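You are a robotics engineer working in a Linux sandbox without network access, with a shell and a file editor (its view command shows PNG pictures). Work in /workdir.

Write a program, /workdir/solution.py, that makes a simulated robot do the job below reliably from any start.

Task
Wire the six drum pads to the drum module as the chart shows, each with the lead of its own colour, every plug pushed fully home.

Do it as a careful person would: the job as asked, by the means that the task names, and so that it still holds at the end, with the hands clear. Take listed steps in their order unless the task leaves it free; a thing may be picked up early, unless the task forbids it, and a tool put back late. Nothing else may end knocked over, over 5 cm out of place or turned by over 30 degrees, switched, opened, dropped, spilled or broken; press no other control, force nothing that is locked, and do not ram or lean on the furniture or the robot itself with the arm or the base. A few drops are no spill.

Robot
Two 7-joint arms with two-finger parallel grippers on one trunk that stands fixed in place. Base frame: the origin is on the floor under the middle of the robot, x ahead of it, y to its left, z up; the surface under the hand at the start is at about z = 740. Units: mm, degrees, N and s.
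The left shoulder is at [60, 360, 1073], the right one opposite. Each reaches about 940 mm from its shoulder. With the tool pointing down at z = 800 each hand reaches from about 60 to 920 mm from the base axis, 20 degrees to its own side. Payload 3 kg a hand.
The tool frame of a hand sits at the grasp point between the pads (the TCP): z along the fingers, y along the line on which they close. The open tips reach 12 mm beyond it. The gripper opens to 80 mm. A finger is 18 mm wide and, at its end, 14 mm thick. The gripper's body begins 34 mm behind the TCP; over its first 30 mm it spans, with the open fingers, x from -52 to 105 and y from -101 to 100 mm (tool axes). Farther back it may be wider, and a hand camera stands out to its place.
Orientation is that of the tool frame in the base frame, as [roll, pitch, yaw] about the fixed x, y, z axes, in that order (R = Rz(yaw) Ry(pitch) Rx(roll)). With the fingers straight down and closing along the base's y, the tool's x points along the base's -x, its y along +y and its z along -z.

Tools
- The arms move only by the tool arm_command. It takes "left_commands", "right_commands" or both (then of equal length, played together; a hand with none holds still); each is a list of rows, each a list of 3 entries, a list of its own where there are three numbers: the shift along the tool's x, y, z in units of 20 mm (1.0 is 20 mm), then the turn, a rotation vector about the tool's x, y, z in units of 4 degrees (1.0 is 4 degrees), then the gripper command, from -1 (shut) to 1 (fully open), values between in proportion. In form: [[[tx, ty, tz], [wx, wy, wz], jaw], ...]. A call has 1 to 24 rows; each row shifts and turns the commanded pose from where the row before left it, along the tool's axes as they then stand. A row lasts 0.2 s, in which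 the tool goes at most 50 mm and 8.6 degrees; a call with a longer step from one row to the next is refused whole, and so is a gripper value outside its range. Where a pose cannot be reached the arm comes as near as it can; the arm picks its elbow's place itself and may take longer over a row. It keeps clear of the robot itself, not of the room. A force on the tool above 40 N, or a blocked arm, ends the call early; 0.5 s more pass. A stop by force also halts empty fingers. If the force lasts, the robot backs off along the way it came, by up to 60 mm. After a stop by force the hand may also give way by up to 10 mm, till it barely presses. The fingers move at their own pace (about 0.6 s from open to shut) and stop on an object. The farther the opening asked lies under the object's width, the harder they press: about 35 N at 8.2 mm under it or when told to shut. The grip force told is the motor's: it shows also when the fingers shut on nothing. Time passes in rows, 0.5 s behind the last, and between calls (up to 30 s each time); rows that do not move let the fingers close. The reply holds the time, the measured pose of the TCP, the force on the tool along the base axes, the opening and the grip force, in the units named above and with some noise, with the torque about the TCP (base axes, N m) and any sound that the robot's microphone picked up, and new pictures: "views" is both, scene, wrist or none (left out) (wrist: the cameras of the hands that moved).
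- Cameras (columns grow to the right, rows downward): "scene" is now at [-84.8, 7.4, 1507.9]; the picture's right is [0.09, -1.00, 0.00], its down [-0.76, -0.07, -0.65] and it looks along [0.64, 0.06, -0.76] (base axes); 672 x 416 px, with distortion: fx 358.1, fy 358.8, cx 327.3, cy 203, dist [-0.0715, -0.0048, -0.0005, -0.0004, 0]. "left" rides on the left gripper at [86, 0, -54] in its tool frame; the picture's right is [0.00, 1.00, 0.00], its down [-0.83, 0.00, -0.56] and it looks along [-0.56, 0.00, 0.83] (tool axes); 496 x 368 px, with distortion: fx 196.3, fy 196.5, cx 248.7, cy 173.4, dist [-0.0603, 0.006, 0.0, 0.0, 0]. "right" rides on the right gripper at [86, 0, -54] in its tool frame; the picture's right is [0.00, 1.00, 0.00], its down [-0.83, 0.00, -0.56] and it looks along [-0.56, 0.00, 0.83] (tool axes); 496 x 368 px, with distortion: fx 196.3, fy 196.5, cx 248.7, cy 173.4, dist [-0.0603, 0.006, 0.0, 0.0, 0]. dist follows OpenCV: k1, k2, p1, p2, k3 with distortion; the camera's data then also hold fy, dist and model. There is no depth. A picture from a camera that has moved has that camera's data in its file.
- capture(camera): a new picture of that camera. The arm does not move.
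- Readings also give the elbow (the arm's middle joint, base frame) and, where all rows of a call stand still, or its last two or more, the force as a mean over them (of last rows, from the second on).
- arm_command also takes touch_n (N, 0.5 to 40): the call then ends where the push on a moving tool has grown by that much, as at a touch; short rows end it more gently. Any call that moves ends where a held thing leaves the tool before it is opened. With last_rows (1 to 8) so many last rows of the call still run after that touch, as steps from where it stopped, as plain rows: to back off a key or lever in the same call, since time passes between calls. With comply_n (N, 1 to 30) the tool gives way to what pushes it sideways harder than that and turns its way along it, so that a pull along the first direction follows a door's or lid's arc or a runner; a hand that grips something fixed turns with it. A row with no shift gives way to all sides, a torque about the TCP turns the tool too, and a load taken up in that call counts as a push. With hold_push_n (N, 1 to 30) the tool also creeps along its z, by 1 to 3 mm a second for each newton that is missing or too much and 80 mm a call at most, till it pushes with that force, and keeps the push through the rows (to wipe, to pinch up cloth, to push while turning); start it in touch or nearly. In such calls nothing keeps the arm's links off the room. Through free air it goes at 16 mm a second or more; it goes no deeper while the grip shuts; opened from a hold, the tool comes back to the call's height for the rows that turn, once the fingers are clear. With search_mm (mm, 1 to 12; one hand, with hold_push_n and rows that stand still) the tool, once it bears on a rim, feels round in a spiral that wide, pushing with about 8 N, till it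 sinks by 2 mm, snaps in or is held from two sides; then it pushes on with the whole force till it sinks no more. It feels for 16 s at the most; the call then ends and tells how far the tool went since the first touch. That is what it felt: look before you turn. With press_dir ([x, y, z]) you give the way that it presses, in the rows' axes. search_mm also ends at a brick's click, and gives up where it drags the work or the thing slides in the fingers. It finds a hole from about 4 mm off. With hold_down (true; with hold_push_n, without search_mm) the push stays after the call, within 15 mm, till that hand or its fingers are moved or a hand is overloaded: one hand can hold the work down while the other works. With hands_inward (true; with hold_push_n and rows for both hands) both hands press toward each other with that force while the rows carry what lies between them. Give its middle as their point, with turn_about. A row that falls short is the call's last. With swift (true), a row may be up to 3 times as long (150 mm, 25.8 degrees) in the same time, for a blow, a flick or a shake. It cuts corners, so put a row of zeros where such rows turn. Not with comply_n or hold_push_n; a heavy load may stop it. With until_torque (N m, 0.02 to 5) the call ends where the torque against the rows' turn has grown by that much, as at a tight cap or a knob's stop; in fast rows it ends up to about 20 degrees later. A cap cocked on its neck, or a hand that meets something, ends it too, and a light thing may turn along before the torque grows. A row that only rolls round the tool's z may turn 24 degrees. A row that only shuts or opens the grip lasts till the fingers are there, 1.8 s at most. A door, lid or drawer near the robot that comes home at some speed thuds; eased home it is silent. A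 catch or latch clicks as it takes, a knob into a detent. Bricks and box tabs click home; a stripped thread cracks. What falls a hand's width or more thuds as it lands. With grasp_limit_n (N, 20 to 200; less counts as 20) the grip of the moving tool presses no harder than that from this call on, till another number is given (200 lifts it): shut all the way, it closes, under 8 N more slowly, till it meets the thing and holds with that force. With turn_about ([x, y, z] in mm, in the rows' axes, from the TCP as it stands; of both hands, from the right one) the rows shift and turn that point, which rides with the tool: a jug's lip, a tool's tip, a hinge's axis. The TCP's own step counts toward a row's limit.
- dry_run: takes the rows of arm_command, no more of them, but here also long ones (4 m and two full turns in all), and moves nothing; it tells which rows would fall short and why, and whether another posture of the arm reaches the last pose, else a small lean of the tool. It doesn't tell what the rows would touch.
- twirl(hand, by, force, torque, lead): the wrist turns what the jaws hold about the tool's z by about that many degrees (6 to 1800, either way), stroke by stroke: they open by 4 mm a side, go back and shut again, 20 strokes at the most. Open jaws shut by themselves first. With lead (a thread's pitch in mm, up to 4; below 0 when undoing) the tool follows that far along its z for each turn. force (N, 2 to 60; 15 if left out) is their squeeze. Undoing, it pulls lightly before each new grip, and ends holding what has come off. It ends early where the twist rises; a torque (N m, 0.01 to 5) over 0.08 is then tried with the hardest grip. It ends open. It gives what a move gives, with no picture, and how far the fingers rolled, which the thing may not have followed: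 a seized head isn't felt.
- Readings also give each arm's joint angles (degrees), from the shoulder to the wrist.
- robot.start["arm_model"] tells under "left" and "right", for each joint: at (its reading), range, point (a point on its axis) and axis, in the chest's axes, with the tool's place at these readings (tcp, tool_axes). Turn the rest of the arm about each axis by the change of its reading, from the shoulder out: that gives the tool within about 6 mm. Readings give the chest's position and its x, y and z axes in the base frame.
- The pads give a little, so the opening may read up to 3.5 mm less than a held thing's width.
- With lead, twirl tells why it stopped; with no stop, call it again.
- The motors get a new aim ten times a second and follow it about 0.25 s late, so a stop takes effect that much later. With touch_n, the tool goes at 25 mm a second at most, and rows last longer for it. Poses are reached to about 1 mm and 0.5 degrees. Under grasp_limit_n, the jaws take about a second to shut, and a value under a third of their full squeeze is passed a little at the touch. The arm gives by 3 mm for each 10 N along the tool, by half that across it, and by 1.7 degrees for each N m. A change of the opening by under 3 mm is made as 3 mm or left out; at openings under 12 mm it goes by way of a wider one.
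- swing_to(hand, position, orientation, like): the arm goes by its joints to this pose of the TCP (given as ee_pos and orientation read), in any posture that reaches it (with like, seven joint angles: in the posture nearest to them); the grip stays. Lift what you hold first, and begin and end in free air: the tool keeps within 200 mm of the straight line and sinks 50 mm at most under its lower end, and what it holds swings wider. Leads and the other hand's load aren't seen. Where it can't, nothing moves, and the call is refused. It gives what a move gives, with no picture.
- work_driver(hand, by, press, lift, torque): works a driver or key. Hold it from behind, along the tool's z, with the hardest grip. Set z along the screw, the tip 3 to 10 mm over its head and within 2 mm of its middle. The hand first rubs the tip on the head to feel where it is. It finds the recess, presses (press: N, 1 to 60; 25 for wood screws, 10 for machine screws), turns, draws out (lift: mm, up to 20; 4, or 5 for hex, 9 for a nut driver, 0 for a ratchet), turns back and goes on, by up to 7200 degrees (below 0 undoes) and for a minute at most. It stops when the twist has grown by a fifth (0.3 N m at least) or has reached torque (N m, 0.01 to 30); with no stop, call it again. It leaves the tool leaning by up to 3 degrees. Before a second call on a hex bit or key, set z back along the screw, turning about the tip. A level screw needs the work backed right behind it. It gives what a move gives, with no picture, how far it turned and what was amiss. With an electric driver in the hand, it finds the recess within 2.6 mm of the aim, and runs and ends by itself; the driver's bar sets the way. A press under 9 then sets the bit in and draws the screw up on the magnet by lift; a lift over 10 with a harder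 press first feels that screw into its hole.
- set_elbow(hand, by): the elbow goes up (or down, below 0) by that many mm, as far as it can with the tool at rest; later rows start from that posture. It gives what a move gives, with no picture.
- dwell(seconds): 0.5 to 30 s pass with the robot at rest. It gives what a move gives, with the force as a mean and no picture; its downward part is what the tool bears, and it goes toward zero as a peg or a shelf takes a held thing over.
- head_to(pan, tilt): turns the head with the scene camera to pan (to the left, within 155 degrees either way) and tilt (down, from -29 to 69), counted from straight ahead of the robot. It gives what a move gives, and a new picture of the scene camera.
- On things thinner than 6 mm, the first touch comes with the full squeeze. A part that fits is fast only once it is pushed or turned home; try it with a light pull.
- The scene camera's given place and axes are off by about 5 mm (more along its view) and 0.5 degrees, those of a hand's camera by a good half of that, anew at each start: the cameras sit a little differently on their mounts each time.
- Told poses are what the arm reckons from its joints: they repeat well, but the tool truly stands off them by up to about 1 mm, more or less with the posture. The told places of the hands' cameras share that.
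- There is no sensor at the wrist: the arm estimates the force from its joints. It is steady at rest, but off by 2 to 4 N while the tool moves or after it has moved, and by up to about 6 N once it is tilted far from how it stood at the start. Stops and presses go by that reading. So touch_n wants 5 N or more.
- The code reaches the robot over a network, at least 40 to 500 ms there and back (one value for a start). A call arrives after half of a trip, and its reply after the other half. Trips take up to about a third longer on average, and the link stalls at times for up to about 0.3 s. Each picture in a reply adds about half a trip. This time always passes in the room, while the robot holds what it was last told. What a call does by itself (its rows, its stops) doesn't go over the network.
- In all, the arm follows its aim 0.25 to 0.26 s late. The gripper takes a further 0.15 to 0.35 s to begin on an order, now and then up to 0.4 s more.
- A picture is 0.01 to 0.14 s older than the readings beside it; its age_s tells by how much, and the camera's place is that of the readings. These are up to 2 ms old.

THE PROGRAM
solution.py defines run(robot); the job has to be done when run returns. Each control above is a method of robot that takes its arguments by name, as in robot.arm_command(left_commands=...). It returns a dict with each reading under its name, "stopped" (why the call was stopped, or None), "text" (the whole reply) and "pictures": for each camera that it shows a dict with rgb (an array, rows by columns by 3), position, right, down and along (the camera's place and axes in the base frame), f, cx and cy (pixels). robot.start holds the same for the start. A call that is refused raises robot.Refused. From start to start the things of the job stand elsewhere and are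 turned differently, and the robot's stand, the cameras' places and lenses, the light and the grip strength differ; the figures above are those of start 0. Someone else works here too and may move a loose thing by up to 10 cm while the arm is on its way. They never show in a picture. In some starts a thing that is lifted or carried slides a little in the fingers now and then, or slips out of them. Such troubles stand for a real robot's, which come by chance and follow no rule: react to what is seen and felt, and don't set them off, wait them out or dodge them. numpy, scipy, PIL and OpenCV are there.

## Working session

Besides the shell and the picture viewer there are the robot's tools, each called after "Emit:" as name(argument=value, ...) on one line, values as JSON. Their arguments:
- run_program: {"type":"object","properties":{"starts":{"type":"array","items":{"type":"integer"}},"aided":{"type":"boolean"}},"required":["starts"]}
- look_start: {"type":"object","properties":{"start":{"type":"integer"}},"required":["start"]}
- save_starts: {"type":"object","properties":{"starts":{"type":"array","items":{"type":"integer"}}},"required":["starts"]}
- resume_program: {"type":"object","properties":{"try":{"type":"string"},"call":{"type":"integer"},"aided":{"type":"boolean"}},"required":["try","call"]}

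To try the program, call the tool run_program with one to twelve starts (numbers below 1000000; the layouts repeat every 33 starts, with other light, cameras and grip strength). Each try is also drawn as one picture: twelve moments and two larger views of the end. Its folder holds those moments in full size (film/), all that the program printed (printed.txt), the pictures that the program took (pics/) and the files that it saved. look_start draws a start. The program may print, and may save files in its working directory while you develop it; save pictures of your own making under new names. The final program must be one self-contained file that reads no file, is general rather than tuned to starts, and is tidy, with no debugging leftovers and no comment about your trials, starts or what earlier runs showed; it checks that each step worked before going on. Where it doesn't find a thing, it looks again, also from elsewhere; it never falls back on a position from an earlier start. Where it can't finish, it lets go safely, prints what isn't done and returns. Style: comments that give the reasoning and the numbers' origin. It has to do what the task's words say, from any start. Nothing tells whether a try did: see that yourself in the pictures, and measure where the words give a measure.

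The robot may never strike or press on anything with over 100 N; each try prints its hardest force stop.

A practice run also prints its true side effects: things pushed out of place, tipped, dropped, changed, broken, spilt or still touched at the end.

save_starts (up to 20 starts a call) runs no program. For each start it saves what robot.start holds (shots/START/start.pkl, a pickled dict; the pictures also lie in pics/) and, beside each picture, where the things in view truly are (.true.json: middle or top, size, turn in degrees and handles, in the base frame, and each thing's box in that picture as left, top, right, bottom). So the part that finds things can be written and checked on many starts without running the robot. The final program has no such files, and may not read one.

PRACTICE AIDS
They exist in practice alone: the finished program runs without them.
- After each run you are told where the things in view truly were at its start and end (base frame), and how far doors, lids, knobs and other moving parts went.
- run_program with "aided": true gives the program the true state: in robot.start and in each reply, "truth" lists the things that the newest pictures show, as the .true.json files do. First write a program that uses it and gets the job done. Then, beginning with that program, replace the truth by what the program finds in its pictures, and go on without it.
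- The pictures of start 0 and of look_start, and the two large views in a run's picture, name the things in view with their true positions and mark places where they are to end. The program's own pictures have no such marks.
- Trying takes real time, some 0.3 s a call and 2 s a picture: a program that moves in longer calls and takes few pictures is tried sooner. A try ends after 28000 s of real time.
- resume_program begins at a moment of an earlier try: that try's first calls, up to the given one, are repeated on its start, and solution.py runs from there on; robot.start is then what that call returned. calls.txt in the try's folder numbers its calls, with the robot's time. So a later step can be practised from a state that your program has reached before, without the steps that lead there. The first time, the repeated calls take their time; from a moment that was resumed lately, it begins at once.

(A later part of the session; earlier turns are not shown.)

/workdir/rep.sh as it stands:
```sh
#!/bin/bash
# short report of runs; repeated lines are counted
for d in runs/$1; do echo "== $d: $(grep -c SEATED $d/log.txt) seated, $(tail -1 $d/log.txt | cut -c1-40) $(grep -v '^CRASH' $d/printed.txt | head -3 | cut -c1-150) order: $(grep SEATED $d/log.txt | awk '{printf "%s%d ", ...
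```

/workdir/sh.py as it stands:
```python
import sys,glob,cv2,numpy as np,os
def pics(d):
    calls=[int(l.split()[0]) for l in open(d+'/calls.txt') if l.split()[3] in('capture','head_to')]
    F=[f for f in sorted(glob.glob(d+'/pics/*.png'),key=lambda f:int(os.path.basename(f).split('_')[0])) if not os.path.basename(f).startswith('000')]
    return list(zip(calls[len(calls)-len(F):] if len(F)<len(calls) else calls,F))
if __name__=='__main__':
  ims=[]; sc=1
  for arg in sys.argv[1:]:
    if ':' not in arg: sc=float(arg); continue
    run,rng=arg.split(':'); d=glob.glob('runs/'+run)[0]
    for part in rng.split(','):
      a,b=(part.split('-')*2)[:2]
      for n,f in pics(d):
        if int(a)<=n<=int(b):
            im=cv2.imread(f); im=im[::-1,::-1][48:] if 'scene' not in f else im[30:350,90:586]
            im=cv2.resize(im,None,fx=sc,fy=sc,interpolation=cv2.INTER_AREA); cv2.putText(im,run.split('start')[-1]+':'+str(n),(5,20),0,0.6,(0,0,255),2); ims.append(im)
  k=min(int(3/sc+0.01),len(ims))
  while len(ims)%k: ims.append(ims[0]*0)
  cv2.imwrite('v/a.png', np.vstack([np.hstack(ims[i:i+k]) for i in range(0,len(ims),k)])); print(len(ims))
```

Emit:
run_program(starts=[68,80,86,55,56,72,26,27,28,31,33,34])

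```text
start 68: the program ran to its end; ended at 778 s after 423 calls; force stops 1, the hardest at 40 N; side effects: none; picture: runs/022_start68/film.png
truly, at the start (base frame, mm): red lead middle [517.0, 230.0, 743.0]; red plug middle [482.0, 52.0, 747.0], turned 155.0 degrees; red plug middle [523.0, 49.0, 747.0], turned 169.0 degrees; white lead middle [313.0, 288.0, 743.0]; white plug middle [306.0, 106.0, 747.0], turned 10.0 degrees; white plug middle [348.0, 109.0, 747.0], turned -180.0 degrees; green lead middle [401.0, 282.0, 743.0]; green plug middle [403.0, 100.0, 747.0], turned 13.0 degrees; green plug middle [444.0, 105.0, 747.0], turned -177.0 degrees; yellow lead middle [310.0, -271.0, 743.0]; yellow plug middle [298.0, -90.0, 747.0], turned 170.0 degrees; yellow plug middle [340.0, -93.0, 747.0], turned 172.0 degrees; blue lead middle [473.0, -248.0, 743.0]; blue plug middle [496.0, -68.0, 747.0], turned -7.0 degrees; blue plug middle [537.0, -78.0, 747.0], turned 163.0 degrees; orange lead middle [323.0, -153.0, 745.0]
truly, at the end (base frame, mm): red lead middle [471.0, 232.0, 756.0]; red plug middle [563.0, 39.0, 776.0], turned -90.0 degrees; red plug middle [563.0, 375.0, 776.0], turned 89.0 degrees; white lead middle [401.0, 159.0, 755.0]; white plug middle [563.0, 265.0, 776.0], turned -136.0 degrees; white plug middle [563.0, 75.0, 776.0], turned -92.0 degrees; green lead middle [397.0, 92.0, 766.0]; green plug middle [563.0, 155.0, 776.0], turned 98.0 degrees; green plug middle [563.0, -33.0, 776.0], turned 93.0 degrees; yellow lead middle [409.0, -112.0, 760.0]; yellow plug middle [563.0, -185.0, 776.0], turned 89.0 degrees; yellow plug middle [563.0, 3.0, 776.0], turned 90.0 degrees; blue lead middle [397.0, -164.0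, 757.0]; blue plug middle [563.0, -105.0, 776.0], turned 89.0 degrees; blue plug middle [563.0, -295.0, 776.0], turned 90.0 degrees; orange lead middle [406.0, -232.0, 757.0]
All six pads are wired.

start 80: the program ran to its end; ended at 922 s after 437 calls; force stops 0; side effects: none; picture: runs/022_start80/film.png
truly, at the start (base frame, mm): red lead middle [623.0, 272.0, 743.0]; red plug middle [638.0, 91.0, 747.0], turned 141.0 degrees; red plug middle [679.0, 99.0, 747.0], turned 179.0 degrees; white lead middle [459.0, 254.0, 743.0]; white plug middle [470.0, 72.0, 747.0], turned 17.0 degrees; white plug middle [511.0, 80.0, 747.0], turned -174.0 degrees; green lead middle [538.0, 366.0, 743.0]; green plug middle [548.0, 184.0, 747.0], turned 15.0 degrees; green plug middle [589.0, 191.0, 747.0], turned -175.0 degrees; yellow lead middle [501.0, -214.0, 743.0]; yellow plug middle [457.0, -34.0, 747.0], turned -179.0 degrees; yellow plug middle [500.0, -37.0, 747.0], turned 42.0 degrees; blue lead middle [672.0, -255.0, 743.0]; blue plug middle [640.0, -76.0, 747.0], turned 10.0 degrees; blue plug middle [682.0, -73.0, 747.0], turned -179.0 degrees; orange lead middle [565.0, -250.0, 744.0]
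truly, at the end (base frame, mm): red lead middle [565.0, 244.0, 755.0]; red plug middle [713.0, 89.0, 776.0], turned 104.0 degrees; red plug middle [713.0, 425.0, 776.0], turned 92.0 degrees; white lead middle [548.0, 220.0, 757.0]; white plug middle [713.0, 315.0, 776.0], turned 91.0 degrees; white plug middle [713.0, 125.0, 776.0], turned -85.0 degrees; green lead middle [572.0, 177.0, 763.0]; green plug middle [713.0, 17.0, 776.0], turned 90.0 degrees; green plug middle [713.0, 205.0, 776.0], turned 91.0 degrees; yellow lead middle [550.0, -43.0, 753.0]; yellow plug middle [713.0, -135.0, 776.0], turned -86.0 degrees; yellow plug middle [713.0, 53.0, 776.0], turned 88.0 degrees; blue lead middle [557.0, -153.0, 753.0]; blue plug middle [713.0, -55.0, 776.0], turned 90.0 degrees; blue plug middle [713.0, -245.0, 776.0], turned 90.0 degrees; orange lead middle [559.0, -182.0, 757.0]
All six pads are wired.

start 86: the program ran to its end; ended at 943 s after 455 calls; force stops 0; side effects: none; picture: runs/022_start86/film.png
truly, at the start (base frame, mm): red lead middle [452.0, 277.0, 743.0]; red plug middle [443.0, 95.0, 747.0], turned 164.0 degrees; red plug middle [485.0, 98.0, 747.0], turned 177.0 degrees; white lead middle [293.0, 242.0, 744.0]; white plug middle [254.0, 63.0, 747.0], turned 176.0 degrees; white plug middle [297.0, 63.0, 747.0], turned 178.0 degrees; green lead middle [318.0, 342.0, 744.0]; green plug middle [362.0, 169.0, 747.0], turned -166.0 degrees; green plug middle [394.0, 176.0, 747.0], turned 38.0 degrees; yellow lead middle [286.0, -259.0, 743.0]; yellow plug middle [269.0, -78.0, 747.0], turned 173.0 degrees; yellow plug middle [311.0, -79.0, 747.0], turned 173.0 degrees; blue lead middle [418.0, -258.0, 745.0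]; blue plug middle [444.0, -78.0, 747.0], turned -145.0 degrees; blue plug middle [492.0, -91.0, 747.0], turned 153.0 degrees; orange lead middle [408.0, -154.0, 743.0]
truly, at the end (base frame, mm): red lead middle [358.0, 251.0, 752.0]; red plug middle [513.0, 89.0, 776.0], turned 92.0 degrees; red plug middle [513.0, 425.0, 776.0], turned 92.0 degrees; white lead middle [364.0, 195.0, 785.0]; white plug middle [513.0, 315.0, 776.0], turned 121.0 degrees; white plug middle [513.0, 125.0, 776.0], turned -90.0 degrees; green lead middle [375.0, 121.0, 761.0]; green plug middle [513.0, 205.0, 776.0], turned 90.0 degrees; green plug middle [513.0, 17.0, 776.0], turned 89.0 degrees; yellow lead middle [349.0, -42.0, 757.0]; yellow plug middle [513.0, -135.0, 776.0], turned 91.0 degrees; yellow plug middle [513.0, 53.0, 776.0], turned 89.0 degrees; blue lead middle [342.0, -159.0, 753.0]; blue plug middle [513.0, -55.0, 776.0], turned 91.0 degrees; blue plug middle [513.0, -245.0, 776.0], turned 89.0 degrees; orange lead middle [389.0, -189.0, 774.0]
All six pads are wired.

start 55: the program ran to its end; ended at 1135 s after 587 calls; force stops 0; side effects: none; picture: runs/022_start55/film.png
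truly, at the start (base frame, mm): red lead middle [568.0, 333.0, 743.0]; red plug middle [549.0, 153.0, 747.0], turned 160.0 degrees; red plug middle [591.0, 153.0, 747.0], turned 174.0 degrees; white lead middle [366.0, 234.0, 743.0]; white plug middle [369.0, 52.0, 747.0], turned 13.0 degrees; white plug middle [411.0, 58.0, 747.0], turned -177.0 degrees; green lead middle [478.0, 195.0, 743.0]; green plug middle [478.0, 13.0, 747.0], turned 12.0 degrees; green plug middle [519.0, 18.0, 747.0], turned -178.0 degrees; yellow lead middle [324.0, -336.0, 729.0]; yellow plug middle [348.0, -158.0, 747.0], turned -18.0 degrees; yellow plug middle [389.0, -172.0, 747.0], turned -20.0 degrees; blue lead middle [568.0, -284.0, 743.0]; blue plug middle [531.0, -107.0, 747.0], turned 12.0 degrees; blue plug middle [573.0, -103.0, 747.0], turned -178.0 degrees; orange lead middle [450.0, -284.0, 743.0]
truly, at the end (base frame, mm): red lead middle [517.0, 228.0, 757.0]; red plug middle [613.0, 39.0, 776.0], turned -90.0 degrees; red plug middle [613.0, 375.0, 776.0], turned 90.0 degrees; white lead middle [450.0, 171.0, 755.0]; white plug middle [613.0, 265.0, 776.0], turned 91.0 degrees; white plug middle [613.0, 75.0, 776.0], turned 81.0 degrees; green lead middle [440.0, 58.0, 756.0]; green plug middle [613.0, 155.0, 776.0], turned -89.0 degrees; green plug middle [613.0, -33.0, 776.0], turned -85.0 degrees; yellow lead middle [617.0, -106.0, 804.0]; yellow plug middle [613.0, -185.0, 776.0], turned 90.0 degrees; yellow plug middle [613.0, 3.0, 776.0], turned -90.0 degrees; blue lead middle [494.0, -178.0, 761.0]; blue plug middle [613.0, -105.0, 776.0], turned 88.0 degrees; blue plug middle [613.0, -295.0, 776.0], turned 89.0 degrees; orange lead middle [456.0, -233.0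, 755.0]
All six pads are wired.

start 56: the program ran to its end; ended at 1050 s after 478 calls; force stops 0; side effects: none; picture: runs/022_start56/film.png
truly, at the start (base frame, mm): red lead middle [598.0, 201.0, 743.0]; red plug middle [583.0, 21.0, 747.0], turned 162.0 degrees; red plug middle [625.0, 22.0, 747.0], turned 175.0 degrees; white lead middle [473.0, 199.0, 743.0]; white plug middle [415.0, 28.0, 747.0], turned -7.0 degrees; white plug middle [455.0, 17.0, 747.0], turned 160.0 degrees; green lead middle [516.0, 217.0, 744.0]; green plug middle [485.0, 39.0, 747.0], turned -10.0 degrees; green plug middle [536.0, 35.0, 747.0], turned 2.0 degrees; yellow lead middle [416.0, -324.0, 743.0]; yellow plug middle [420.0, -143.0, 747.0], turned 167.0 degrees; yellow plug middle [462.0, -149.0, 747.0], turned 166.0 degrees; blue lead middle [621.0, -268.0, 743.0]; blue plug middle [589.0, -98.0, 747.0], turned 23.0 degrees; blue plug middle [629.0, -85.0, 747.0], turned -164.0 degrees; orange lead middle [515.0, -280.0, 743.0]
truly, at the end (base frame, mm): red lead middle [510.0, 208.0, 753.0]; red plug middle [663.0, 39.0, 776.0], turned 89.0 degrees; red plug middle [663.0, 375.0, 776.0], turned 92.0 degrees; white lead middle [499.0, 167.0, 756.0]; white plug middle [663.0, 265.0, 776.0], turned 93.0 degrees; white plug middle [663.0, 75.0, 776.0], turned 95.0 degrees; green lead middle [489.0, 64.0, 755.0]; green plug middle [663.0, -33.0, 776.0], turned 87.0 degrees; green plug middle [663.0, 155.0, 776.0], turned 93.0 degrees; yellow lead middle [503.0, -132.0, 762.0]; yellow plug middle [663.0, -185.0, 776.0], turned -90.0 degrees; yellow plug middle [663.0, 3.0, 776.0], turned -90.0 degrees; blue lead middle [494.0, -180.0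, 754.0]; blue plug middle [663.0, -105.0, 776.0], turned 88.0 degrees; blue plug middle [663.0, -295.0, 776.0], turned 89.0 degrees; orange lead middle [510.0, -216.0, 766.0]
All six pads are wired.

start 72: the program ran to its end; ended at 884 s after 470 calls; force stops 0; side effects: none; picture: runs/022_start72/film.png
truly, at the start (base frame, mm): red lead middle [631.0, 389.0, 744.0]; red plug middle [597.0, 216.0, 747.0], turned 154.0 degrees; red plug middle [638.0, 207.0, 747.0], turned 165.0 degrees; white lead middle [437.0, 356.0, 743.0]; white plug middle [401.0, 178.0, 747.0], turned 1.0 degrees; white plug middle [442.0, 174.0, 747.0], turned 171.0 degrees; green lead middle [551.0, 364.0, 743.0]; green plug middle [487.0, 194.0, 747.0], turned -8.0 degrees; green plug middle [527.0, 184.0, 747.0], turned 162.0 degrees; yellow lead middle [404.0, -149.0, 743.0]; yellow plug middle [401.0, 32.0, 747.0], turned 169.0 degrees; yellow plug middle [443.0, 28.0, 747.0], turned 168.0 degrees; blue lead middle [612.0, -242.0, 743.0]; blue plug middle [579.0, -63.0, 747.0], turned 11.0 degrees; blue plug middle [621.0, -61.0, 747.0], turned -179.0 degrees; orange lead middle [476.0, -202.0, 743.0]
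truly, at the end (base frame, mm): red lead middle [513.0, 318.0, 754.0]; red plug middle [663.0, 139.0, 776.0], turned 91.0 degrees; red plug middle [663.0, 475.0, 776.0], turned 91.0 degrees; white lead middle [511.0, 287.0, 759.0]; white plug middle [663.0, 365.0, 776.0], turned 90.0 degrees; white plug middle [663.0, 175.0, 776.0], turned 90.0 degrees; green lead middle [490.0, 159.0, 753.0]; green plug middle [663.0, 67.0, 776.0], turned 91.0 degrees; green plug middle [663.0, 255.0, 776.0], turned -93.0 degrees; yellow lead middle [500.0, 4.0, 754.0]; yellow plug middle [663.0, -85.0, 776.0], turned -86.0 degrees; yellow plug middle [663.0, 103.0, 776.0], turned -94.0 degrees; blue lead middle [491.0, -102.0, 753.0]; blue plug middle [663.0, -5.0, 776.0], turned 89.0 degrees; blue plug middle [663.0, -195.0, 776.0], turned 90.0 degrees; orange lead middle [508.0, -133.0, 756.0]
All six pads are wired.

start 26: the program ran to its end; ended at 781 s after 376 calls; force stops 0; side effects: none; picture: runs/022_start26/film.png
truly, at the start (base frame, mm): red lead middle [667.0, 159.0, 743.0]; red plug middle [631.0, -12.0, 747.0], turned 39.0 degrees; red plug middle [671.0, -25.0, 747.0], turned 158.0 degrees; white lead middle [470.0, 247.0, 743.0]; white plug middle [453.0, 66.0, 747.0], turned 7.0 degrees; white plug middle [495.0, 67.0, 747.0], turned 177.0 degrees; green lead middle [570.0, 212.0, 743.0]; green plug middle [534.0, 34.0, 747.0], turned 1.0 degrees; green plug middle [575.0, 30.0, 747.0], turned 171.0 degrees; yellow lead middle [505.0, -337.0, 744.0]; yellow plug middle [445.0, -166.0, 747.0], turned 19.0 degrees; yellow plug middle [493.0, -156.0, 747.0], turned 177.0 degrees; blue lead middle [666.0, -379.0, 743.0]; blue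 plug middle [632.0, -201.0, 747.0], turned 11.0 degrees; blue plug middle [674.0, -198.0, 747.0], turned -179.0 degrees; orange lead middle [511.0, -344.0, 745.0]
truly, at the end (base frame, mm): red lead middle [579.0, 156.0, 754.0]; red plug middle [713.0, -11.0, 776.0], turned 93.0 degrees; red plug middle [713.0, 325.0, 776.0], turned 91.0 degrees; white lead middle [554.0, 108.0, 755.0]; white plug middle [713.0, 215.0, 776.0], turned -92.0 degrees; white plug middle [713.0, 25.0, 776.0], turned 89.0 degrees; green lead middle [544.0, 42.0, 753.0]; green plug middle [713.0, -83.0, 776.0], turned 89.0 degrees; green plug middle [713.0, 105.0, 776.0], turned -91.0 degrees; yellow lead middle [550.0, -146.0, 755.0]; yellow plug middle [713.0, -235.0, 776.0], turned -89.0 degrees; yellow plug middle [713.0, -47.0, 776.0], turned -91.0 degrees; blue lead middle [543.0, -242.0, 753.0]; blue plug middle [713.0, -155.0, 776.0], turned 92.0 degrees; blue plug middle [713.0, -345.0, 776.0], turned 89.0 degrees; orange lead middle [558.0, -286.0, 756.0]
All six pads are wired.

start 27: the program ran to its end; ended at 678 s after 383 calls; force stops 0; side effects: none; picture: runs/022_start27/film.png
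truly, at the start (base frame, mm): red lead middle [664.0, 351.0, 743.0]; red plug middle [632.0, 172.0, 747.0], turned 156.0 degrees; red plug middle [673.0, 169.0, 747.0], turned 170.0 degrees; white lead middle [460.0, 425.0, 743.0]; white plug middle [475.0, 244.0, 747.0], turned 27.0 degrees; white plug middle [516.0, 253.0, 747.0], turned 155.0 degrees; green lead middle [549.0, 306.0, 743.0]; green plug middle [515.0, 126.0, 747.0], turned 19.0 degrees; green plug middle [555.0, 137.0, 747.0], turned -167.0 degrees; yellow lead middle [493.0, -162.0, 743.0]; yellow plug middle [459.0, 16.0, 747.0], turned 179.0 degrees; yellow plug middle [501.0, 19.0, 747.0], turned 178.0 degrees; blue lead middle [675.0, -234.0, 743.0]; blue plug middle [648.0, -54.0, 747.0], turned 9.0 degrees; blue plug middle [691.0, -53.0, 747.0], turned 179.0 degrees; orange lead middle [578.0, -168.0, 743.0]
truly, at the end (base frame, mm): red lead middle [620.0, 337.0, 757.0]; red plug middle [713.0, 139.0, 776.0], turned -90.0 degrees; red plug middle [713.0, 475.0, 776.0], turned 89.0 degrees; white lead middle [555.0, 261.0, 754.0]; white plug middle [713.0, 365.0, 776.0], turned 93.0 degrees; white plug middle [713.0, 175.0, 776.0], turned 94.0 degrees; green lead middle [548.0, 201.0, 754.0]; green plug middle [713.0, 67.0, 776.0], turned 89.0 degrees; green plug middle [713.0, 255.0, 776.0], turned 125.0 degrees; yellow lead middle [551.0, 5.0, 753.0]; yellow plug middle [713.0, -85.0, 776.0], turned 76.0 degrees; yellow plug middle [713.0, 103.0, 776.0], turned -35.0 degrees; blue lead middle [543.0, -95.0, 753.0]; blue plug middle [713.0, -5.0, 776.0], turned 87.0 degrees; blue plug middle [713.0, -195.0, 776.0], turned 89.0 degrees; orange lead middle [558.0, -135.0, 756.0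]
All six pads are wired.

start 28: the program ran to its end; ended at 644 s after 387 calls; force stops 0; side effects: none; picture: runs/022_start28/film.png
truly, at the start (base frame, mm): red lead middle [584.0, 185.0, 743.0]; red plug middle [571.0, 4.0, 747.0], turned 115.0 degrees; red plug middle [613.0, 6.0, 747.0], turned 168.0 degrees; white lead middle [384.0, 270.0, 739.0]; white plug middle [419.0, 92.0, 747.0], turned -161.0 degrees; white plug middle [458.0, 105.0, 747.0], turned -162.0 degrees; green lead middle [505.0, 141.0, 743.0]; green plug middle [451.0, -32.0, 747.0], turned -8.0 degrees; green plug middle [492.0, -40.0, 747.0], turned 163.0 degrees; yellow lead middle [459.0, -331.0, 743.0]; yellow plug middle [410.0, -156.0, 747.0], turned -176.0 degrees; yellow plug middle [451.0, -150.0, 747.0], turned -177.0 degrees; blue lead middle [610.0, -309.0, 744.0]; blue plug middle [587.0, -128.0, 747.0], turned 180.0 degrees; blue plug middle [626.0, -129.0, 747.0], turned 179.0 degrees; orange lead middle [556.0, -322.0, 743.0]
truly, at the end (base frame, mm): red lead middle [510.0, 158.0, 754.0]; red plug middle [663.0, -11.0, 776.0], turned 90.0 degrees; red plug middle [663.0, 325.0, 776.0], turned 93.0 degrees; white lead middle [498.0, 118.0, 757.0]; white plug middle [663.0, 215.0, 776.0], turned -90.0 degrees; white plug middle [663.0, 25.0, 776.0], turned 132.0 degrees; green lead middle [516.0, 44.0, 753.0]; green plug middle [663.0, 105.0, 776.0], turned 91.0 degrees; green plug middle [663.0, -83.0, 776.0], turned 99.0 degrees; yellow lead middle [500.0, -143.0, 755.0]; yellow plug middle [663.0, -235.0, 776.0], turned 86.0 degrees; yellow plug middle [663.0, -47.0, 776.0], turned 89.0 degrees; blue lead middle [498.0, -242.0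, 753.0]; blue plug middle [663.0, -155.0, 776.0], turned 91.0 degrees; blue plug middle [663.0, -345.0, 776.0], turned 88.0 degrees; orange lead middle [510.0, -287.0, 762.0]
All six pads are wired.

start 31: the program ran to its end; ended at 1076 s after 517 calls; force stops 1, the hardest at 40 N; side effects: none; picture: runs/022_start31/film.png
truly, at the start (base frame, mm): red lead middle [571.0, 258.0, 745.0]; red plug middle [581.0, 72.0, 747.0], turned -174.0 degrees; red plug middle [621.0, 92.0, 747.0], turned 20.0 degrees; white lead middle [392.0, 196.0, 742.0]; white plug middle [410.0, 15.0, 747.0], turned -168.0 degrees; white plug middle [451.0, 24.0, 747.0], turned -168.0 degrees; green lead middle [534.0, 262.0, 743.0]; green plug middle [495.0, 90.0, 747.0], turned -5.0 degrees; green plug middle [534.0, 75.0, 747.0], turned 0.0 degrees; yellow lead middle [420.0, -398.0, 743.0]; yellow plug middle [414.0, -217.0, 747.0], turned 170.0 degrees; yellow plug middle [456.0, -220.0, 747.0], turned 169.0 degrees; blue lead middle [595.0, -235.0, 743.0]; blue plug middle [572.0, -55.0, 747.0], turned 0.0 degrees; blue plug middle [615.0, -55.0, 747.0], turned -4.0 degrees; orange lead middle [586.0, -339.0, 743.0]
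truly, at the end (base frame, mm): red lead middle [529.0, 156.0, 757.0]; red plug middle [663.0, -11.0, 776.0], turned 90.0 degrees; red plug middle [663.0, 325.0, 776.0], turned -90.0 degrees; white lead middle [498.0, 137.0, 758.0]; white plug middle [663.0, 215.0, 776.0], turned -91.0 degrees; white plug middle [663.0, 25.0, 776.0], turned -89.0 degrees; green lead middle [518.0, 77.0, 755.0]; green plug middle [663.0, -83.0, 776.0], turned -90.0 degrees; green plug middle [663.0, 105.0, 776.0], turned -90.0 degrees; yellow lead middle [505.0, -137.0, 754.0]; yellow plug middle [663.0, -235.0, 776.0], turned 87.0 degrees; yellow plug middle [663.0, -47.0, 776.0], turned -90.0 degrees; blue lead middle [492.0, -257.0, 753.0]; blue plug middle [663.0, -155.0, 776.0], turned 90.0 degrees; blue plug middle [663.0, -345.0, 776.0], turned -89.0 degrees; orange lead middle [552.0, -277.0, 773.0]
All six pads are wired.

start 33: the program ran to its end; ended at 1027 s after 543 calls; force stops 1, the hardest at 40 N; side effects: none; picture: runs/022_start33/film.png
truly, at the start (base frame, mm): red lead middle [564.0, 294.0, 743.0]; red plug middle [537.0, 114.0, 747.0], turned 158.0 degrees; red plug middle [579.0, 113.0, 747.0], turned 171.0 degrees; white lead middle [395.0, 316.0, 743.0]; white plug middle [374.0, 136.0, 747.0], turned 7.0 degrees; white plug middle [416.0, 136.0, 747.0], turned 175.0 degrees; green lead middle [501.0, 415.0, 743.0]; green plug middle [452.0, 250.0, 747.0], turned -24.0 degrees; green plug middle [489.0, 231.0, 747.0], turned 151.0 degrees; yellow lead middle [406.0, -218.0, 744.0]; yellow plug middle [358.0, -43.0, 747.0], turned 174.0 degrees; yellow plug middle [404.0, -36.0, 747.0], turned 14.0 degrees; blue lead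 middle [525.0, -239.0, 743.0]; blue plug middle [545.0, -58.0, 747.0], turned -6.0 degrees; blue plug middle [586.0, -68.0, 747.0], turned 164.0 degrees; orange lead middle [449.0, -203.0, 743.0]
truly, at the end (base frame, mm): red lead middle [464.0, 313.0, 763.0]; red plug middle [613.0, 139.0, 776.0], turned -90.0 degrees; red plug middle [613.0, 475.0, 776.0], turned 91.0 degrees; white lead middle [448.0, 273.0, 759.0]; white plug middle [613.0, 365.0, 776.0], turned -112.0 degrees; white plug middle [613.0, 175.0, 776.0], turned 91.0 degrees; green lead middle [601.0, 333.0, 795.0]; green plug middle [529.0, 278.0, 747.0], turned 5.0 degrees; green plug middle [518.0, 239.0, 747.0], turned -152.0 degrees; yellow lead middle [463.0, -20.0, 757.0]; yellow plug middle [613.0, -85.0, 776.0], turned 89.0 degrees; yellow plug middle [613.0, 103.0, 776.0], turned 92.0 degrees; blue lead middle [440.0, -97.0, 756.0]; blue plug middle [613.0, -5.0, 776.0], turned 87.0 degrees; blue plug middle [613.0, -195.0, 776.0], turned 90.0 degrees; orange lead middle [459.0, -130.0, 753.0]
Not done: the green lead is not home in its pad.
Not done: the green lead is not home in input 4.
The last trouble: the green plug is no longer there

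start 34: the program ran to its end; ended at 763 s after 392 calls; force stops 0; side effects: none; picture: runs/022_start34/film.png
truly, at the start (base frame, mm): red lead middle [607.0, 394.0, 743.0]; red plug middle [585.0, 214.0, 747.0], turned 161.0 degrees; red plug middle [627.0, 214.0, 747.0], turned 164.0 degrees; white lead middle [505.0, 355.0, 744.0]; white plug middle [417.0, 196.0, 747.0], turned -16.0 degrees; white plug middle [456.0, 181.0, 747.0], turned 174.0 degrees; green lead middle [475.0, 281.0, 746.0]; green plug middle [512.0, 108.0, 747.0], turned -174.0 degrees; green plug middle [556.0, 119.0, 747.0], turned 14.0 degrees; yellow lead middle [349.0, -205.0, 690.0]; yellow plug middle [403.0, -47.0, 747.0], turned -29.0 degrees; yellow plug middle [433.0, -74.0, 747.0], turned -32.0 degrees; blue lead middle [610.0, -188.0, 743.0]; blue plug middle [596.0, -11.0, 747.0], turned 10.0 degrees; blue plug middle [639.0, -6.0, 747.0], turned -175.0 degrees; orange lead middle [519.0, -191.0, 743.0]
truly, at the end (base frame, mm): red lead middle [519.0, 302.0, 753.0]; red plug middle [663.0, 139.0, 776.0], turned 94.0 degrees; red plug middle [663.0, 475.0, 776.0], turned 91.0 degrees; white lead middle [499.0, 265.0, 755.0]; white plug middle [663.0, 365.0, 776.0], turned -104.0 degrees; white plug middle [663.0, 175.0, 776.0], turned 91.0 degrees; green lead middle [493.0, 188.0, 755.0]; green plug middle [663.0, 67.0, 776.0], turned 92.0 degrees; green plug middle [663.0, 255.0, 776.0], turned 90.0 degrees; yellow lead middle [510.0, 0.0, 754.0]; yellow plug middle [663.0, -85.0, 776.0], turned -90.0 degrees; yellow plug middle [663.0, 103.0, 776.0], turned 89.0 degrees; blue lead middle [496.0, -75.0, 760.0]; blue plug middle [663.0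, -5.0, 776.0], turned 88.0 degrees; blue plug middle [663.0, -195.0, 776.0], turned 90.0 degrees; orange lead middle [509.0, -140.0, 754.0]
All six pads are wired.
```

```bash
cd /workdir; cp -r src src_v5; sed -i 's/SETBACK|HEARD|CRASH|Error|DRAG|pluck|CHECK/SETBACK|HEARD|CRASH|Error|DRAG|CHECK|missing|shed|trail.*stopped|STOPPED/; s/\$(grep -v .^CRASH. \$d\/printed.txt | head -3 | cut -c1-150) //' rep.sh; ./rep.sh '022_*' 105 22 | cut -c1-170
```

```text
== runs/022_start26: 12 seated,   780 c376 DONE 12 order: r390 w280 r54 g170 o-390 b-280 b-90 y-170 o-54 w90 g-18 y18 
== runs/022_start27: 12 seated,   678 c383 DONE 12 order: r390 w280 r54 g170 o-390 b-280 b-90 y-170 o-54 y18 w90 g-18 
  437 c255 DRAG [ 173. -257.] 79 at 64 79 cost 0.7
== runs/022_start28: 12 seated,   644 c387 DONE 12 order: r390 r54 w280 g170 o-390 b-280 b-90 y-170 o-54 w90 g-18 y18 
== runs/022_start31: 12 seated,  1076 c517 DONE 12 order: r390 w280 r54 g170 o-390 b-280 b-90 y-170 y18 o-54 g-18 w90 
  214 c114 DRAG [133. 172.] -95 at 64 85 cost 0.7
  379 c193 SETBACK: the plug did not stay in its socket
  457 c234 HEARD thud
  457 c234 STOPPED stopped in row 8 (right hand): the held thing left the tool; the commanded pose is now
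  457 c234 SETBACK: stopped in row 8 (right hand): the held thing left the tool; the commanded pose is no
  645 c336 DRAG [ 157. -133.] 112 at 64 -68 cost 0.6
  705 c356 DRAG [ 169. -158.] 95 at 144 -9 cost 5.5
  814 c398 DRAG [182. -70.] 159 at 24 -64 cost 7.5
  915 c441 DRAG [191. 134.] -67 at 64 -83 cost 0.7
  935 c447   trail [214. 218. 175.] [ 4.2 -2.4 -5.5] 3.4 stopped in row 4 (left hand): the force on the t
== runs/022_start33: 10 seated,  1027 c543 DONE 10 order: r390 w280 r54 o-390 b-280 b-90 y-170 o-54 y18 w90 
  186 c114 DRAG [128. 153.] -117 at 24 36 cost 53.0
  235 c133 DRAG [167.  61.] -156 at 40 64 cost 1.5
  288 c154 SETBACK: the fingers came down on something
  308 c158 shed None [-0.2 -0.9  1.2]
  320 c164 DRAG [221. 142.] -113 at 120 -37 cost 2.5
  339 c170   trail [111. 159. 213.] [-0.1 -1.7 -2.3] 3.2 stopped in row 6 (left hand): the force on the t
  645 c354 SETBACK: the fingers closed to 19 mm, which is not the barrel
  722 c398 DRAG [208. 212.] -146 at 88 -54 cost 1.4
  809 c442 DRAG [197. 252.] -79 at 128 -11 cost 25.0
  866 c460 SETBACK: the green plug is no longer there
  875 c464 DRAG [170. 214.] -145 at 72 -13 cost 9.7
  882 c468 SETBACK: the fingers came down on something
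  893 c473 SETBACK: the green plug is no longer there
      +15
== runs/022_start34: 12 seated,   763 c392 DONE 12 order: r390 w280 r54 g170 o-390 b-280 b-90 y-170 y18 w90 g-18 o-54 
== runs/022_start55: 12 seated,  1135 c587 DONE 12 order: r390 w280 g170 o-390 b-280 b-90 y-170 o-54 r54 g-18 w90 y18 
  121 c74 SETBACK: the plug did not stay in its socket
  169 c103 DRAG [102.  43.] -82 at 192 -82 cost 5.8
  445 c257 DRAG [ 273. -152.] 72 at 16 -73 cost 50.9
  540 c306 DRAG [ 174. -163.] 64 at 144 56 cost 3.7
  801 c444 DRAG [ 172. -156.] 85 at 72 53 cost 0.8
  847 c461 DRAG [ 118. -172.] 101 at 80 61 cost 1.2
  856 c466 SETBACK: the fingers missed the cable
  876 c476 SETBACK: the yellow plug is no longer there
  891 c484 missing yellow [array([ 285., -295.]), array([ 285., -252.])] 4
  901 c487 SETBACK: the yellow plug is no longer there
  920 c496 missing yellow [array([ 285., -297.]), array([ 285., -256.])] 4
  926 c498 SETBACK: the yellow plug is no longer there
  940 c506 missing yellow [array([ 285., -296.]), array([ 285., -254.])] 4
  946 c508 SETBACK: the yellow plug is no longer there
  960 c516 missing yellow [array([ 285., -293.]), array([ 285., -251.])] 4
  971 c519 DRAG [ 202. -215.] 21 at 64 37 cost 0.3
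  987 c526 SETBACK: the fingers missed the cable
 1009 c536 missing yellow [array([ 285., -281.])] 1
 1009 c536 DRAG [ 311. -281.] 180 at 8 0 cost 0.3
 1051 c545   trail [ -1.  10. 188.] [ 2.5  0.4 -1.7] 3.4 stopped in row 4 (right hand): the force on the 
== runs/022_start56: 12 seated,  1050 c478 DONE 12 order: r390 w280 g170 o-390 b-280 b-90 y-170 o-54 r54 y18 w90 g-18 
  124 c62 STOPPED stopped in row 10 (left hand): the held thing left the tool; the commanded pose is now 
  124 c62 SETBACK: stopped in row 10 (left hand): the held thing left the tool; the commanded pose is now
  427 c217 DRAG [ 250. -137.] 82 at 64 82 cost 0.7
  483 c234 DRAG [ 198. -133.] 65 at 72 57 cost 0.8
  579 c273 DRAG [ 170. -234.] 68 at 64 68 cost 0.6
  753 c353 DRAG [ 158. -186.] 58 at 56 26 cost 0.5
  806 c371 DRAG [ 163. -161.] 86 at 64 62 cost 0.5
== runs/022_start68: 12 seated,   778 c423 DONE 12 order: r390 w280 r54 g170 o-390 b-280 b-90 y-170 y18 o-54 w90 g-18 
   70 c38 STOPPED stopped in row 1 (left hand): the force on the tool passed its limit at 40 N (the readi
  646 c365 missing green [] 1
  654 c367 DRAG [125. 120.] -97 at 128 -65 cost 3.1
== runs/022_start72: 12 seated,   884 c470 DONE 12 order: r390 r54 w280 g170 o-390 b-280 b-90 y-170 o-54 y18 g-18 w90 
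  467 c273 DRAG [ 189. -190.] 71 at 64 71 cost 0.7
  679 c384 DRAG [226.  67.] -112 at 88 76 cost 1.6
  736 c403 DRAG [166.  48.] -112 at 32 76 cost 1.9
  784 c423 DRAG [161.  30.] -108 at 40 80 cost 1.6
== runs/022_start80: 12 seated,   922 c437 DONE 12 order: r390 r54 w280 g170 o-390 b-280 b-90 y-170 o-54 y18 g-18 w90 
  524 c272 DRAG [ 186. -253.] 88 at 96 80 cost 2.0
  699 c350 DRAG [171. 148.] -59 at 152 81 cost 4.2
  760 c367 DRAG [186. 169.] -71 at 96 -63 cost 1.8
== runs/022_start86: 12 seated,   943 c455 DONE 12 order: r390 r54 w280 g170 o-390 b-280 b-90 y-170 y18 o-54 g-18 w90 
  223 c114 DRAG [93. 82.] -94 at 112 -27 cost 4.9
  236 c121 SETBACK: the fingers missed the cable
  248 c126 DRAG [69. 82.] -80 at 104 -29 cost 2.9
  686 c343 DRAG [156. -26.] 86 at 32 78 cost 1.9
  835 c408 DRAG [246. -33.] -76 at 64 -92 cost 0.8
```

```bash
cd /workdir && cat > shs.py <<'EOF'
# surveys (the picture before each 'turn' line) of a run between two calls
import sys,glob,subprocess
args=[]
for arg in sys.argv[1:]:
    if ':' not in arg: args.append(arg); continue
    run,rng=arg.split(':'); a,b=map(int,rng.split('-')); d=glob.glob('runs/'+run)[0]
    cs=[l.split()[1][1:] for l in open(d+'/log.txt') if l.split()[2:3]==['turn'] and a<=int(l.split()[1][1:])<=b]
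    args.append(run+':'+','.join(cs))
subprocess.run(['python','sh.py']+args)
EOF
python shs.py 022_start33:10-190 022_start33:345-475 0.75; grep -E "DRAG|spot|trail|SETBACK|pluck|STOPP" runs/022_start33/log.txt | cut -c1-110 | head -32
```

```text
20
  186 c114 pluck cost 26.6 cover 79 score 0.53
  186 c114 DRAG [128. 153.] -117 at 24 36 cost 53.0
  200 c121   spot [154.  38.] -117
  206 c122   trail [106. 199. 155.] [-2.4 -1.8 -0.1] 3.2
  214 c123   trail [154.  38. 145.] [ 1.3  1.5 -0.7] 3.2
  216 c124   trail [155.  38.  96.] [-2.4 -0.5  1.6] 3.2
  220 c125   trail [132.  83.  32.] [-0.7  0.5  1.5] 3.2
  235 c133 pluck cost 31.4 cover 102 score 0.83
  235 c133 DRAG [167.  61.] -156 at 40 64 cost 1.5
  247 c139   spot [186. -10.] -156
  254 c140   trail [118. 102. 167.] [-1.6 -0.3 -0.7] 3.2
  261 c141   trail [186. -10. 163.] [-0.3  1.  -0.3] 3.2
  263 c142   trail [187. -10. 112.] [-1.4 -0.7  1.3] 3.2
  268 c143   trail [126.  16.  31.] [-1.1 -0.3 -0.4] 3.2
  288 c154 SETBACK: the fingers came down on something
  320 c164 pluck cost 30.5 cover 21 score 0.90
  320 c164 DRAG [221. 142.] -113 at 120 -37 cost 2.5
  330 c169   spot [186. -10.] -113
  339 c170   trail [111. 159. 213.] [-0.1 -1.7 -2.3] 3.2 stopped in row 6 (left hand): the force on the tool c
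  645 c354 SETBACK: the fingers closed to 19 mm, which is not the barrel
  722 c398 pluck cost 33.7 cover 60 score 0.77
  722 c398 DRAG [208. 212.] -146 at 88 -54 cost 1.4
  732 c405   spot [146. 230.] -96
  741 c406   trail [119. 196. 219.] [-0.8 -1.6 -1.7] 3.6
  743 c407   trail [145. 230. 210.] [-2.3 -1.4 -1.4] 3.6
  746 c408   trail [146. 230. 161.] [-0.3 -1.1 -0.3] 3.6
  754 c409   trail [133. 343.  32.] [-1.2 -1.7  0.7] 3.6
  809 c442 pluck cost 51.7 cover 20 score 0.67
  809 c442 DRAG [197. 252.] -79 at 128 -11 cost 25.0
  817 c447   spot [218. 134.] -79
  828 c448   trail [104. 323. 260.] [-1.2 -0.8 -1. ] 3.2
  838 c449   trail [219. 136. 249.] [-0.6 -0.1 -0.7] 3.2
```

View /workdir/v/a.png

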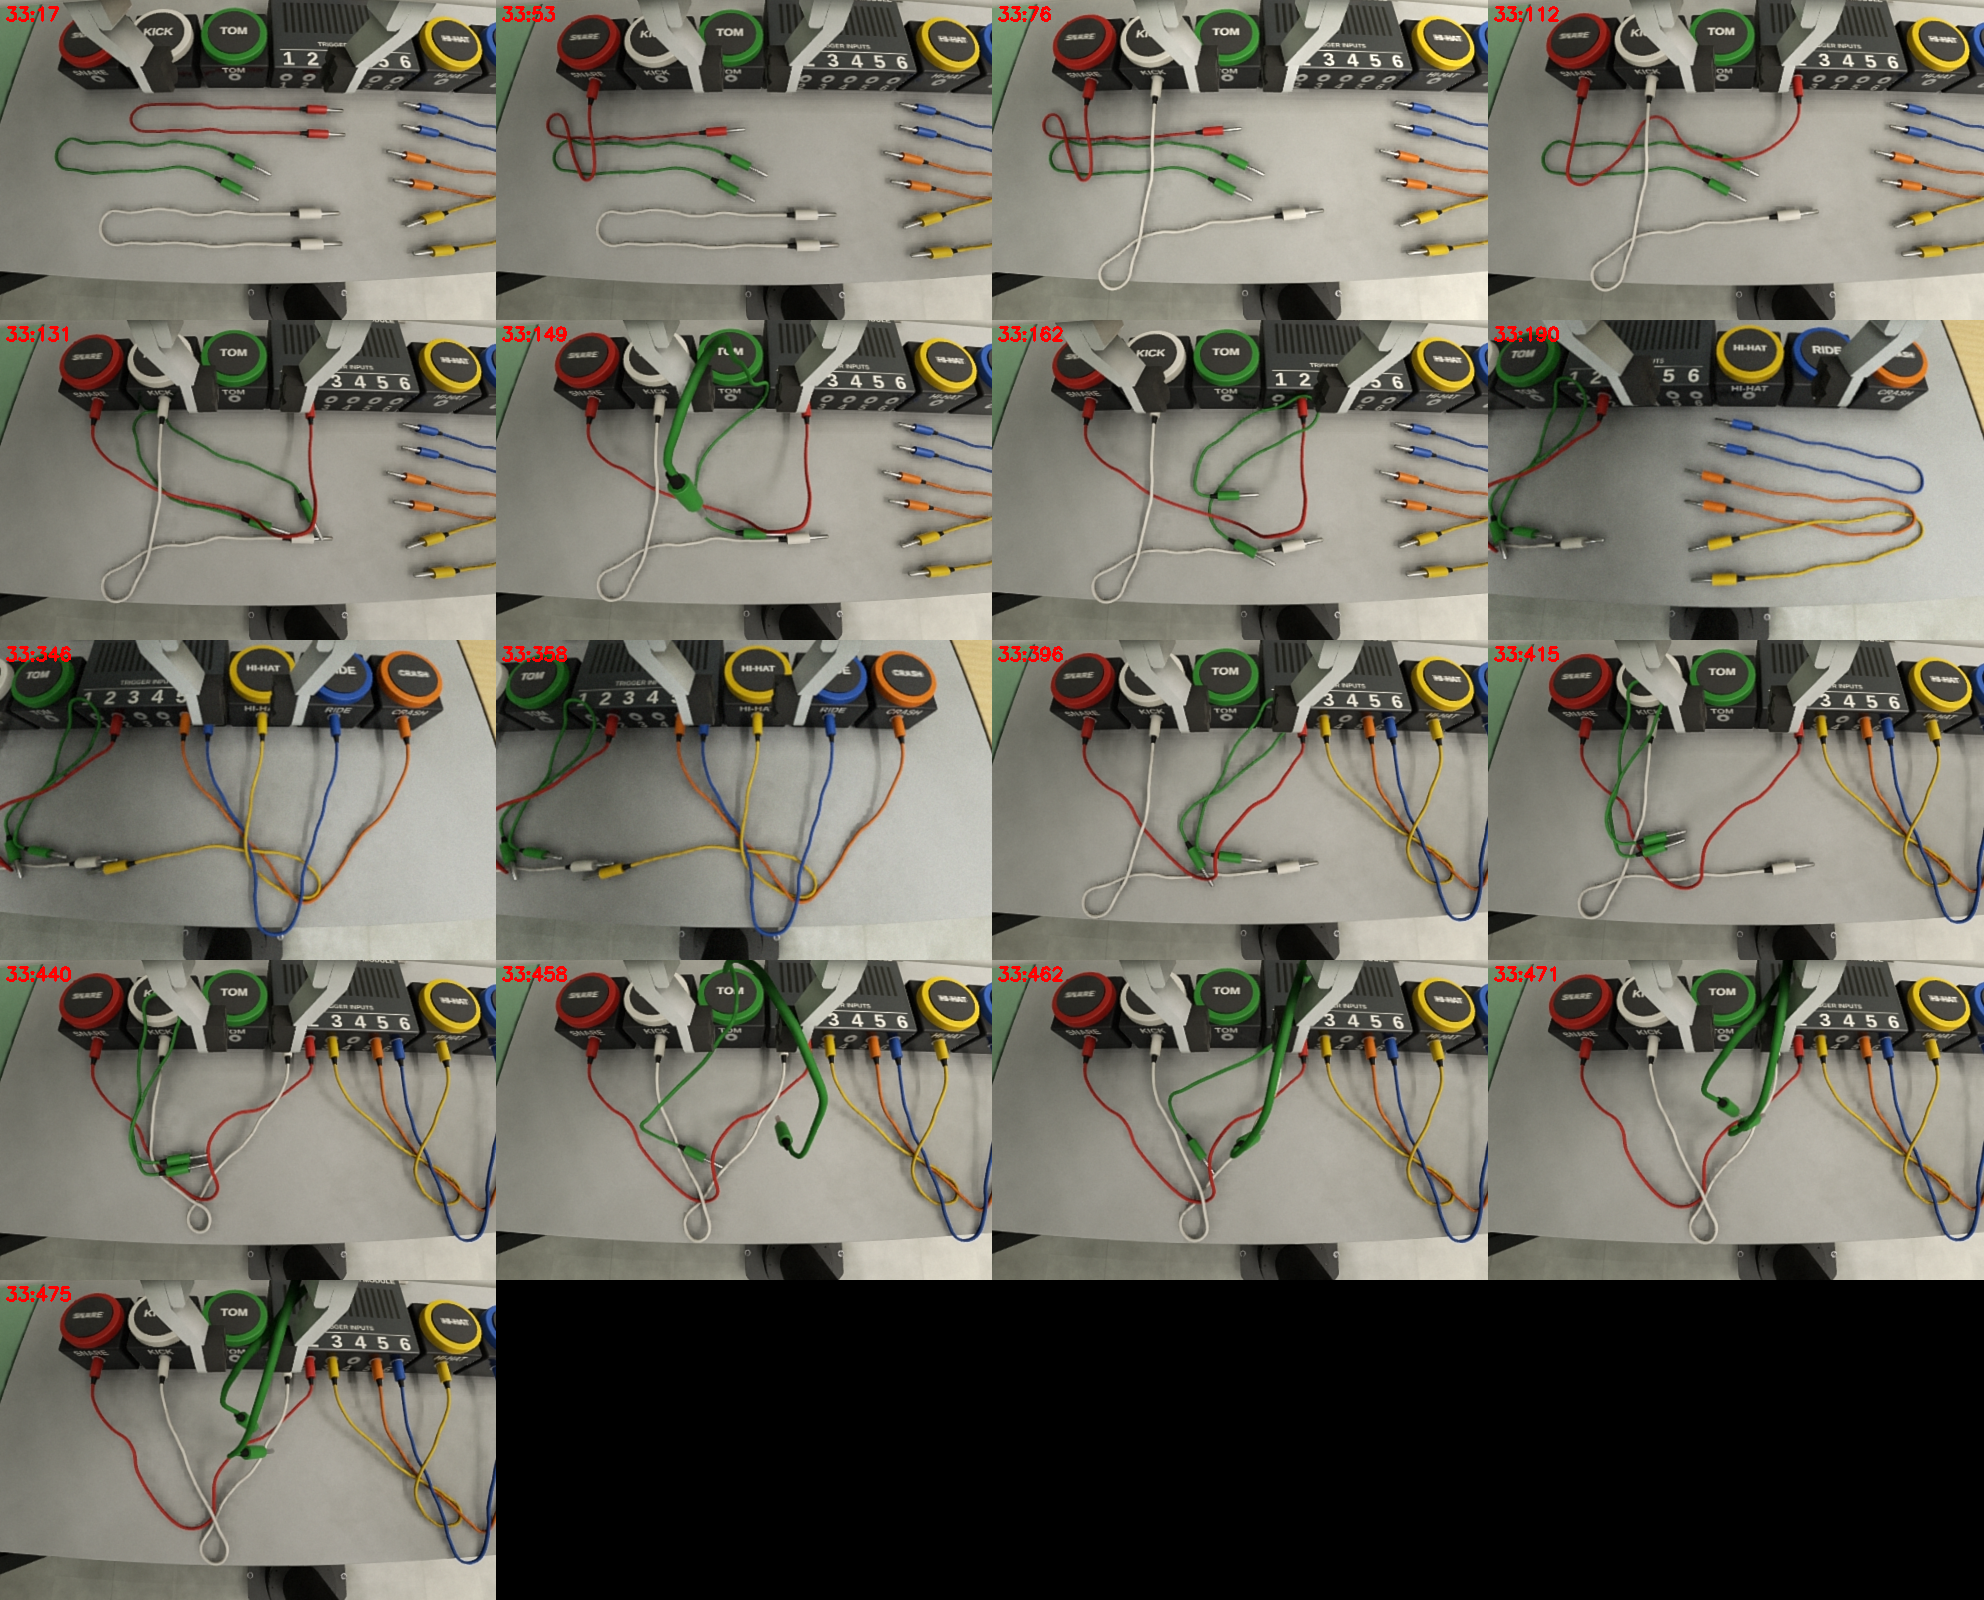

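```bash
cd /workdir && python - <<'EOF'
import sh,cv2,numpy as np
P=dict(sh.pics('runs/022_start33'))
ims=[cv2.resize(cv2.imread(P[c])[::-1,::-1][0:200,110:380],None,fx=2.2,fy=2.2,interpolation=cv2.INTER_CUBIC) for c in (149,151,458,460,462,464)]
cv2.imwrite('v/a.png',np.vstack([np.hstack(ims[:3]),np.hstack(ims[3:])]))
EOF
awk '($1>=143 && $1<=148)||($1>=450 && $1<=457)' runs/022_start33/calls.log | sed -E 's/\[[^][]*,[^][]*,[^][]*,[^][]*,[^][]*,[^][]*,[^][]*\]//' | cut -c1-150
```

```text
143 arm_command {'touch_n': 10.0} left 4 [494.5, 101.7, 771.8] [-180.0, 0.0, -116.6] [-1.1, -0.3, -0.4] 3.2  268.4 None None
144 arm_command {'touch_n': 5.5} left 14 [494.7, 101.1, 752.4] [179.9, 0.1, -116.5] [-1.1, -1.3, 1.4] 3.2  271.6 stopped in row 13 (left hand): the fo
145 arm_command {} left 1 [494.5, 101.7, 753.9] [180.0, 0.0, -116.5] [-2.3, 0.7, 1.0] 3.2  272.4 None None
146 arm_command {} left 1 [494.2, 101.4, 753.6] [179.9, 0.1, -116.5] [-2.9, 1.2, 0.2] 33.1  273.6 None None
147 arm_command {} left 7 [494.4, 101.4, 844.7] [179.9, 0.1, -116.6] [-1.7, -0.7, -1.9] 33.1  275.6 None None
148 arm_command {} left 12 [505.2, 235.6, 960.8] [-179.6, -20.0, 179.9] [0.1, -1.6, -0.9] 33.1  278.6 None None
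450 arm_command {'touch_n': 10.0} left 3 [402.1, 219.0, 941.0] [-180.0, 0.0, 169.4] [0.1, -0.2, 0.6] 3.2  840.2 None None
451 arm_command {'touch_n': 10.0} left 7 [372.8, 370.4, 772.3] [179.9, 0.0, 169.4] [-0.6, -0.9, 1.2] 3.2  850.1 None None
452 arm_command {'touch_n': 5.5} left 14 [372.8, 369.7, 752.3] [179.9, 0.0, 169.4] [-0.4, -1.1, 1.2] 3.2  853.4 stopped in row 13 (left hand): the for
453 arm_command {} left 1 [373.0, 369.5, 753.3] [179.9, 0.0, 169.4] [-0.9, 0.1, 2.0] 3.2  854.2 None None
454 arm_command {} left 1 [372.9, 369.5, 753.4] [179.9, 0.0, 169.4] [-0.9, -0.1, 1.9] 33.1  855.4 None None
455 arm_command {} left 7 [372.6, 370.1, 844.7] [-180.0, 0.1, 169.4] [-1.6, 0.6, 0.3] 33.1  857.4 None None
456 arm_command {} left 8 [505.7, 235.1, 960.5] [-180.0, -20.3, 179.6] [-1.6, 0.4, -0.4] 33.1  859.6 None None
457 swing_to {'hand': 'left', 'position': [505.1496093584983, 235.32983157698362, 960.6922634047539], 'like': , 'orientation': [180.0, -19.99999999999
```

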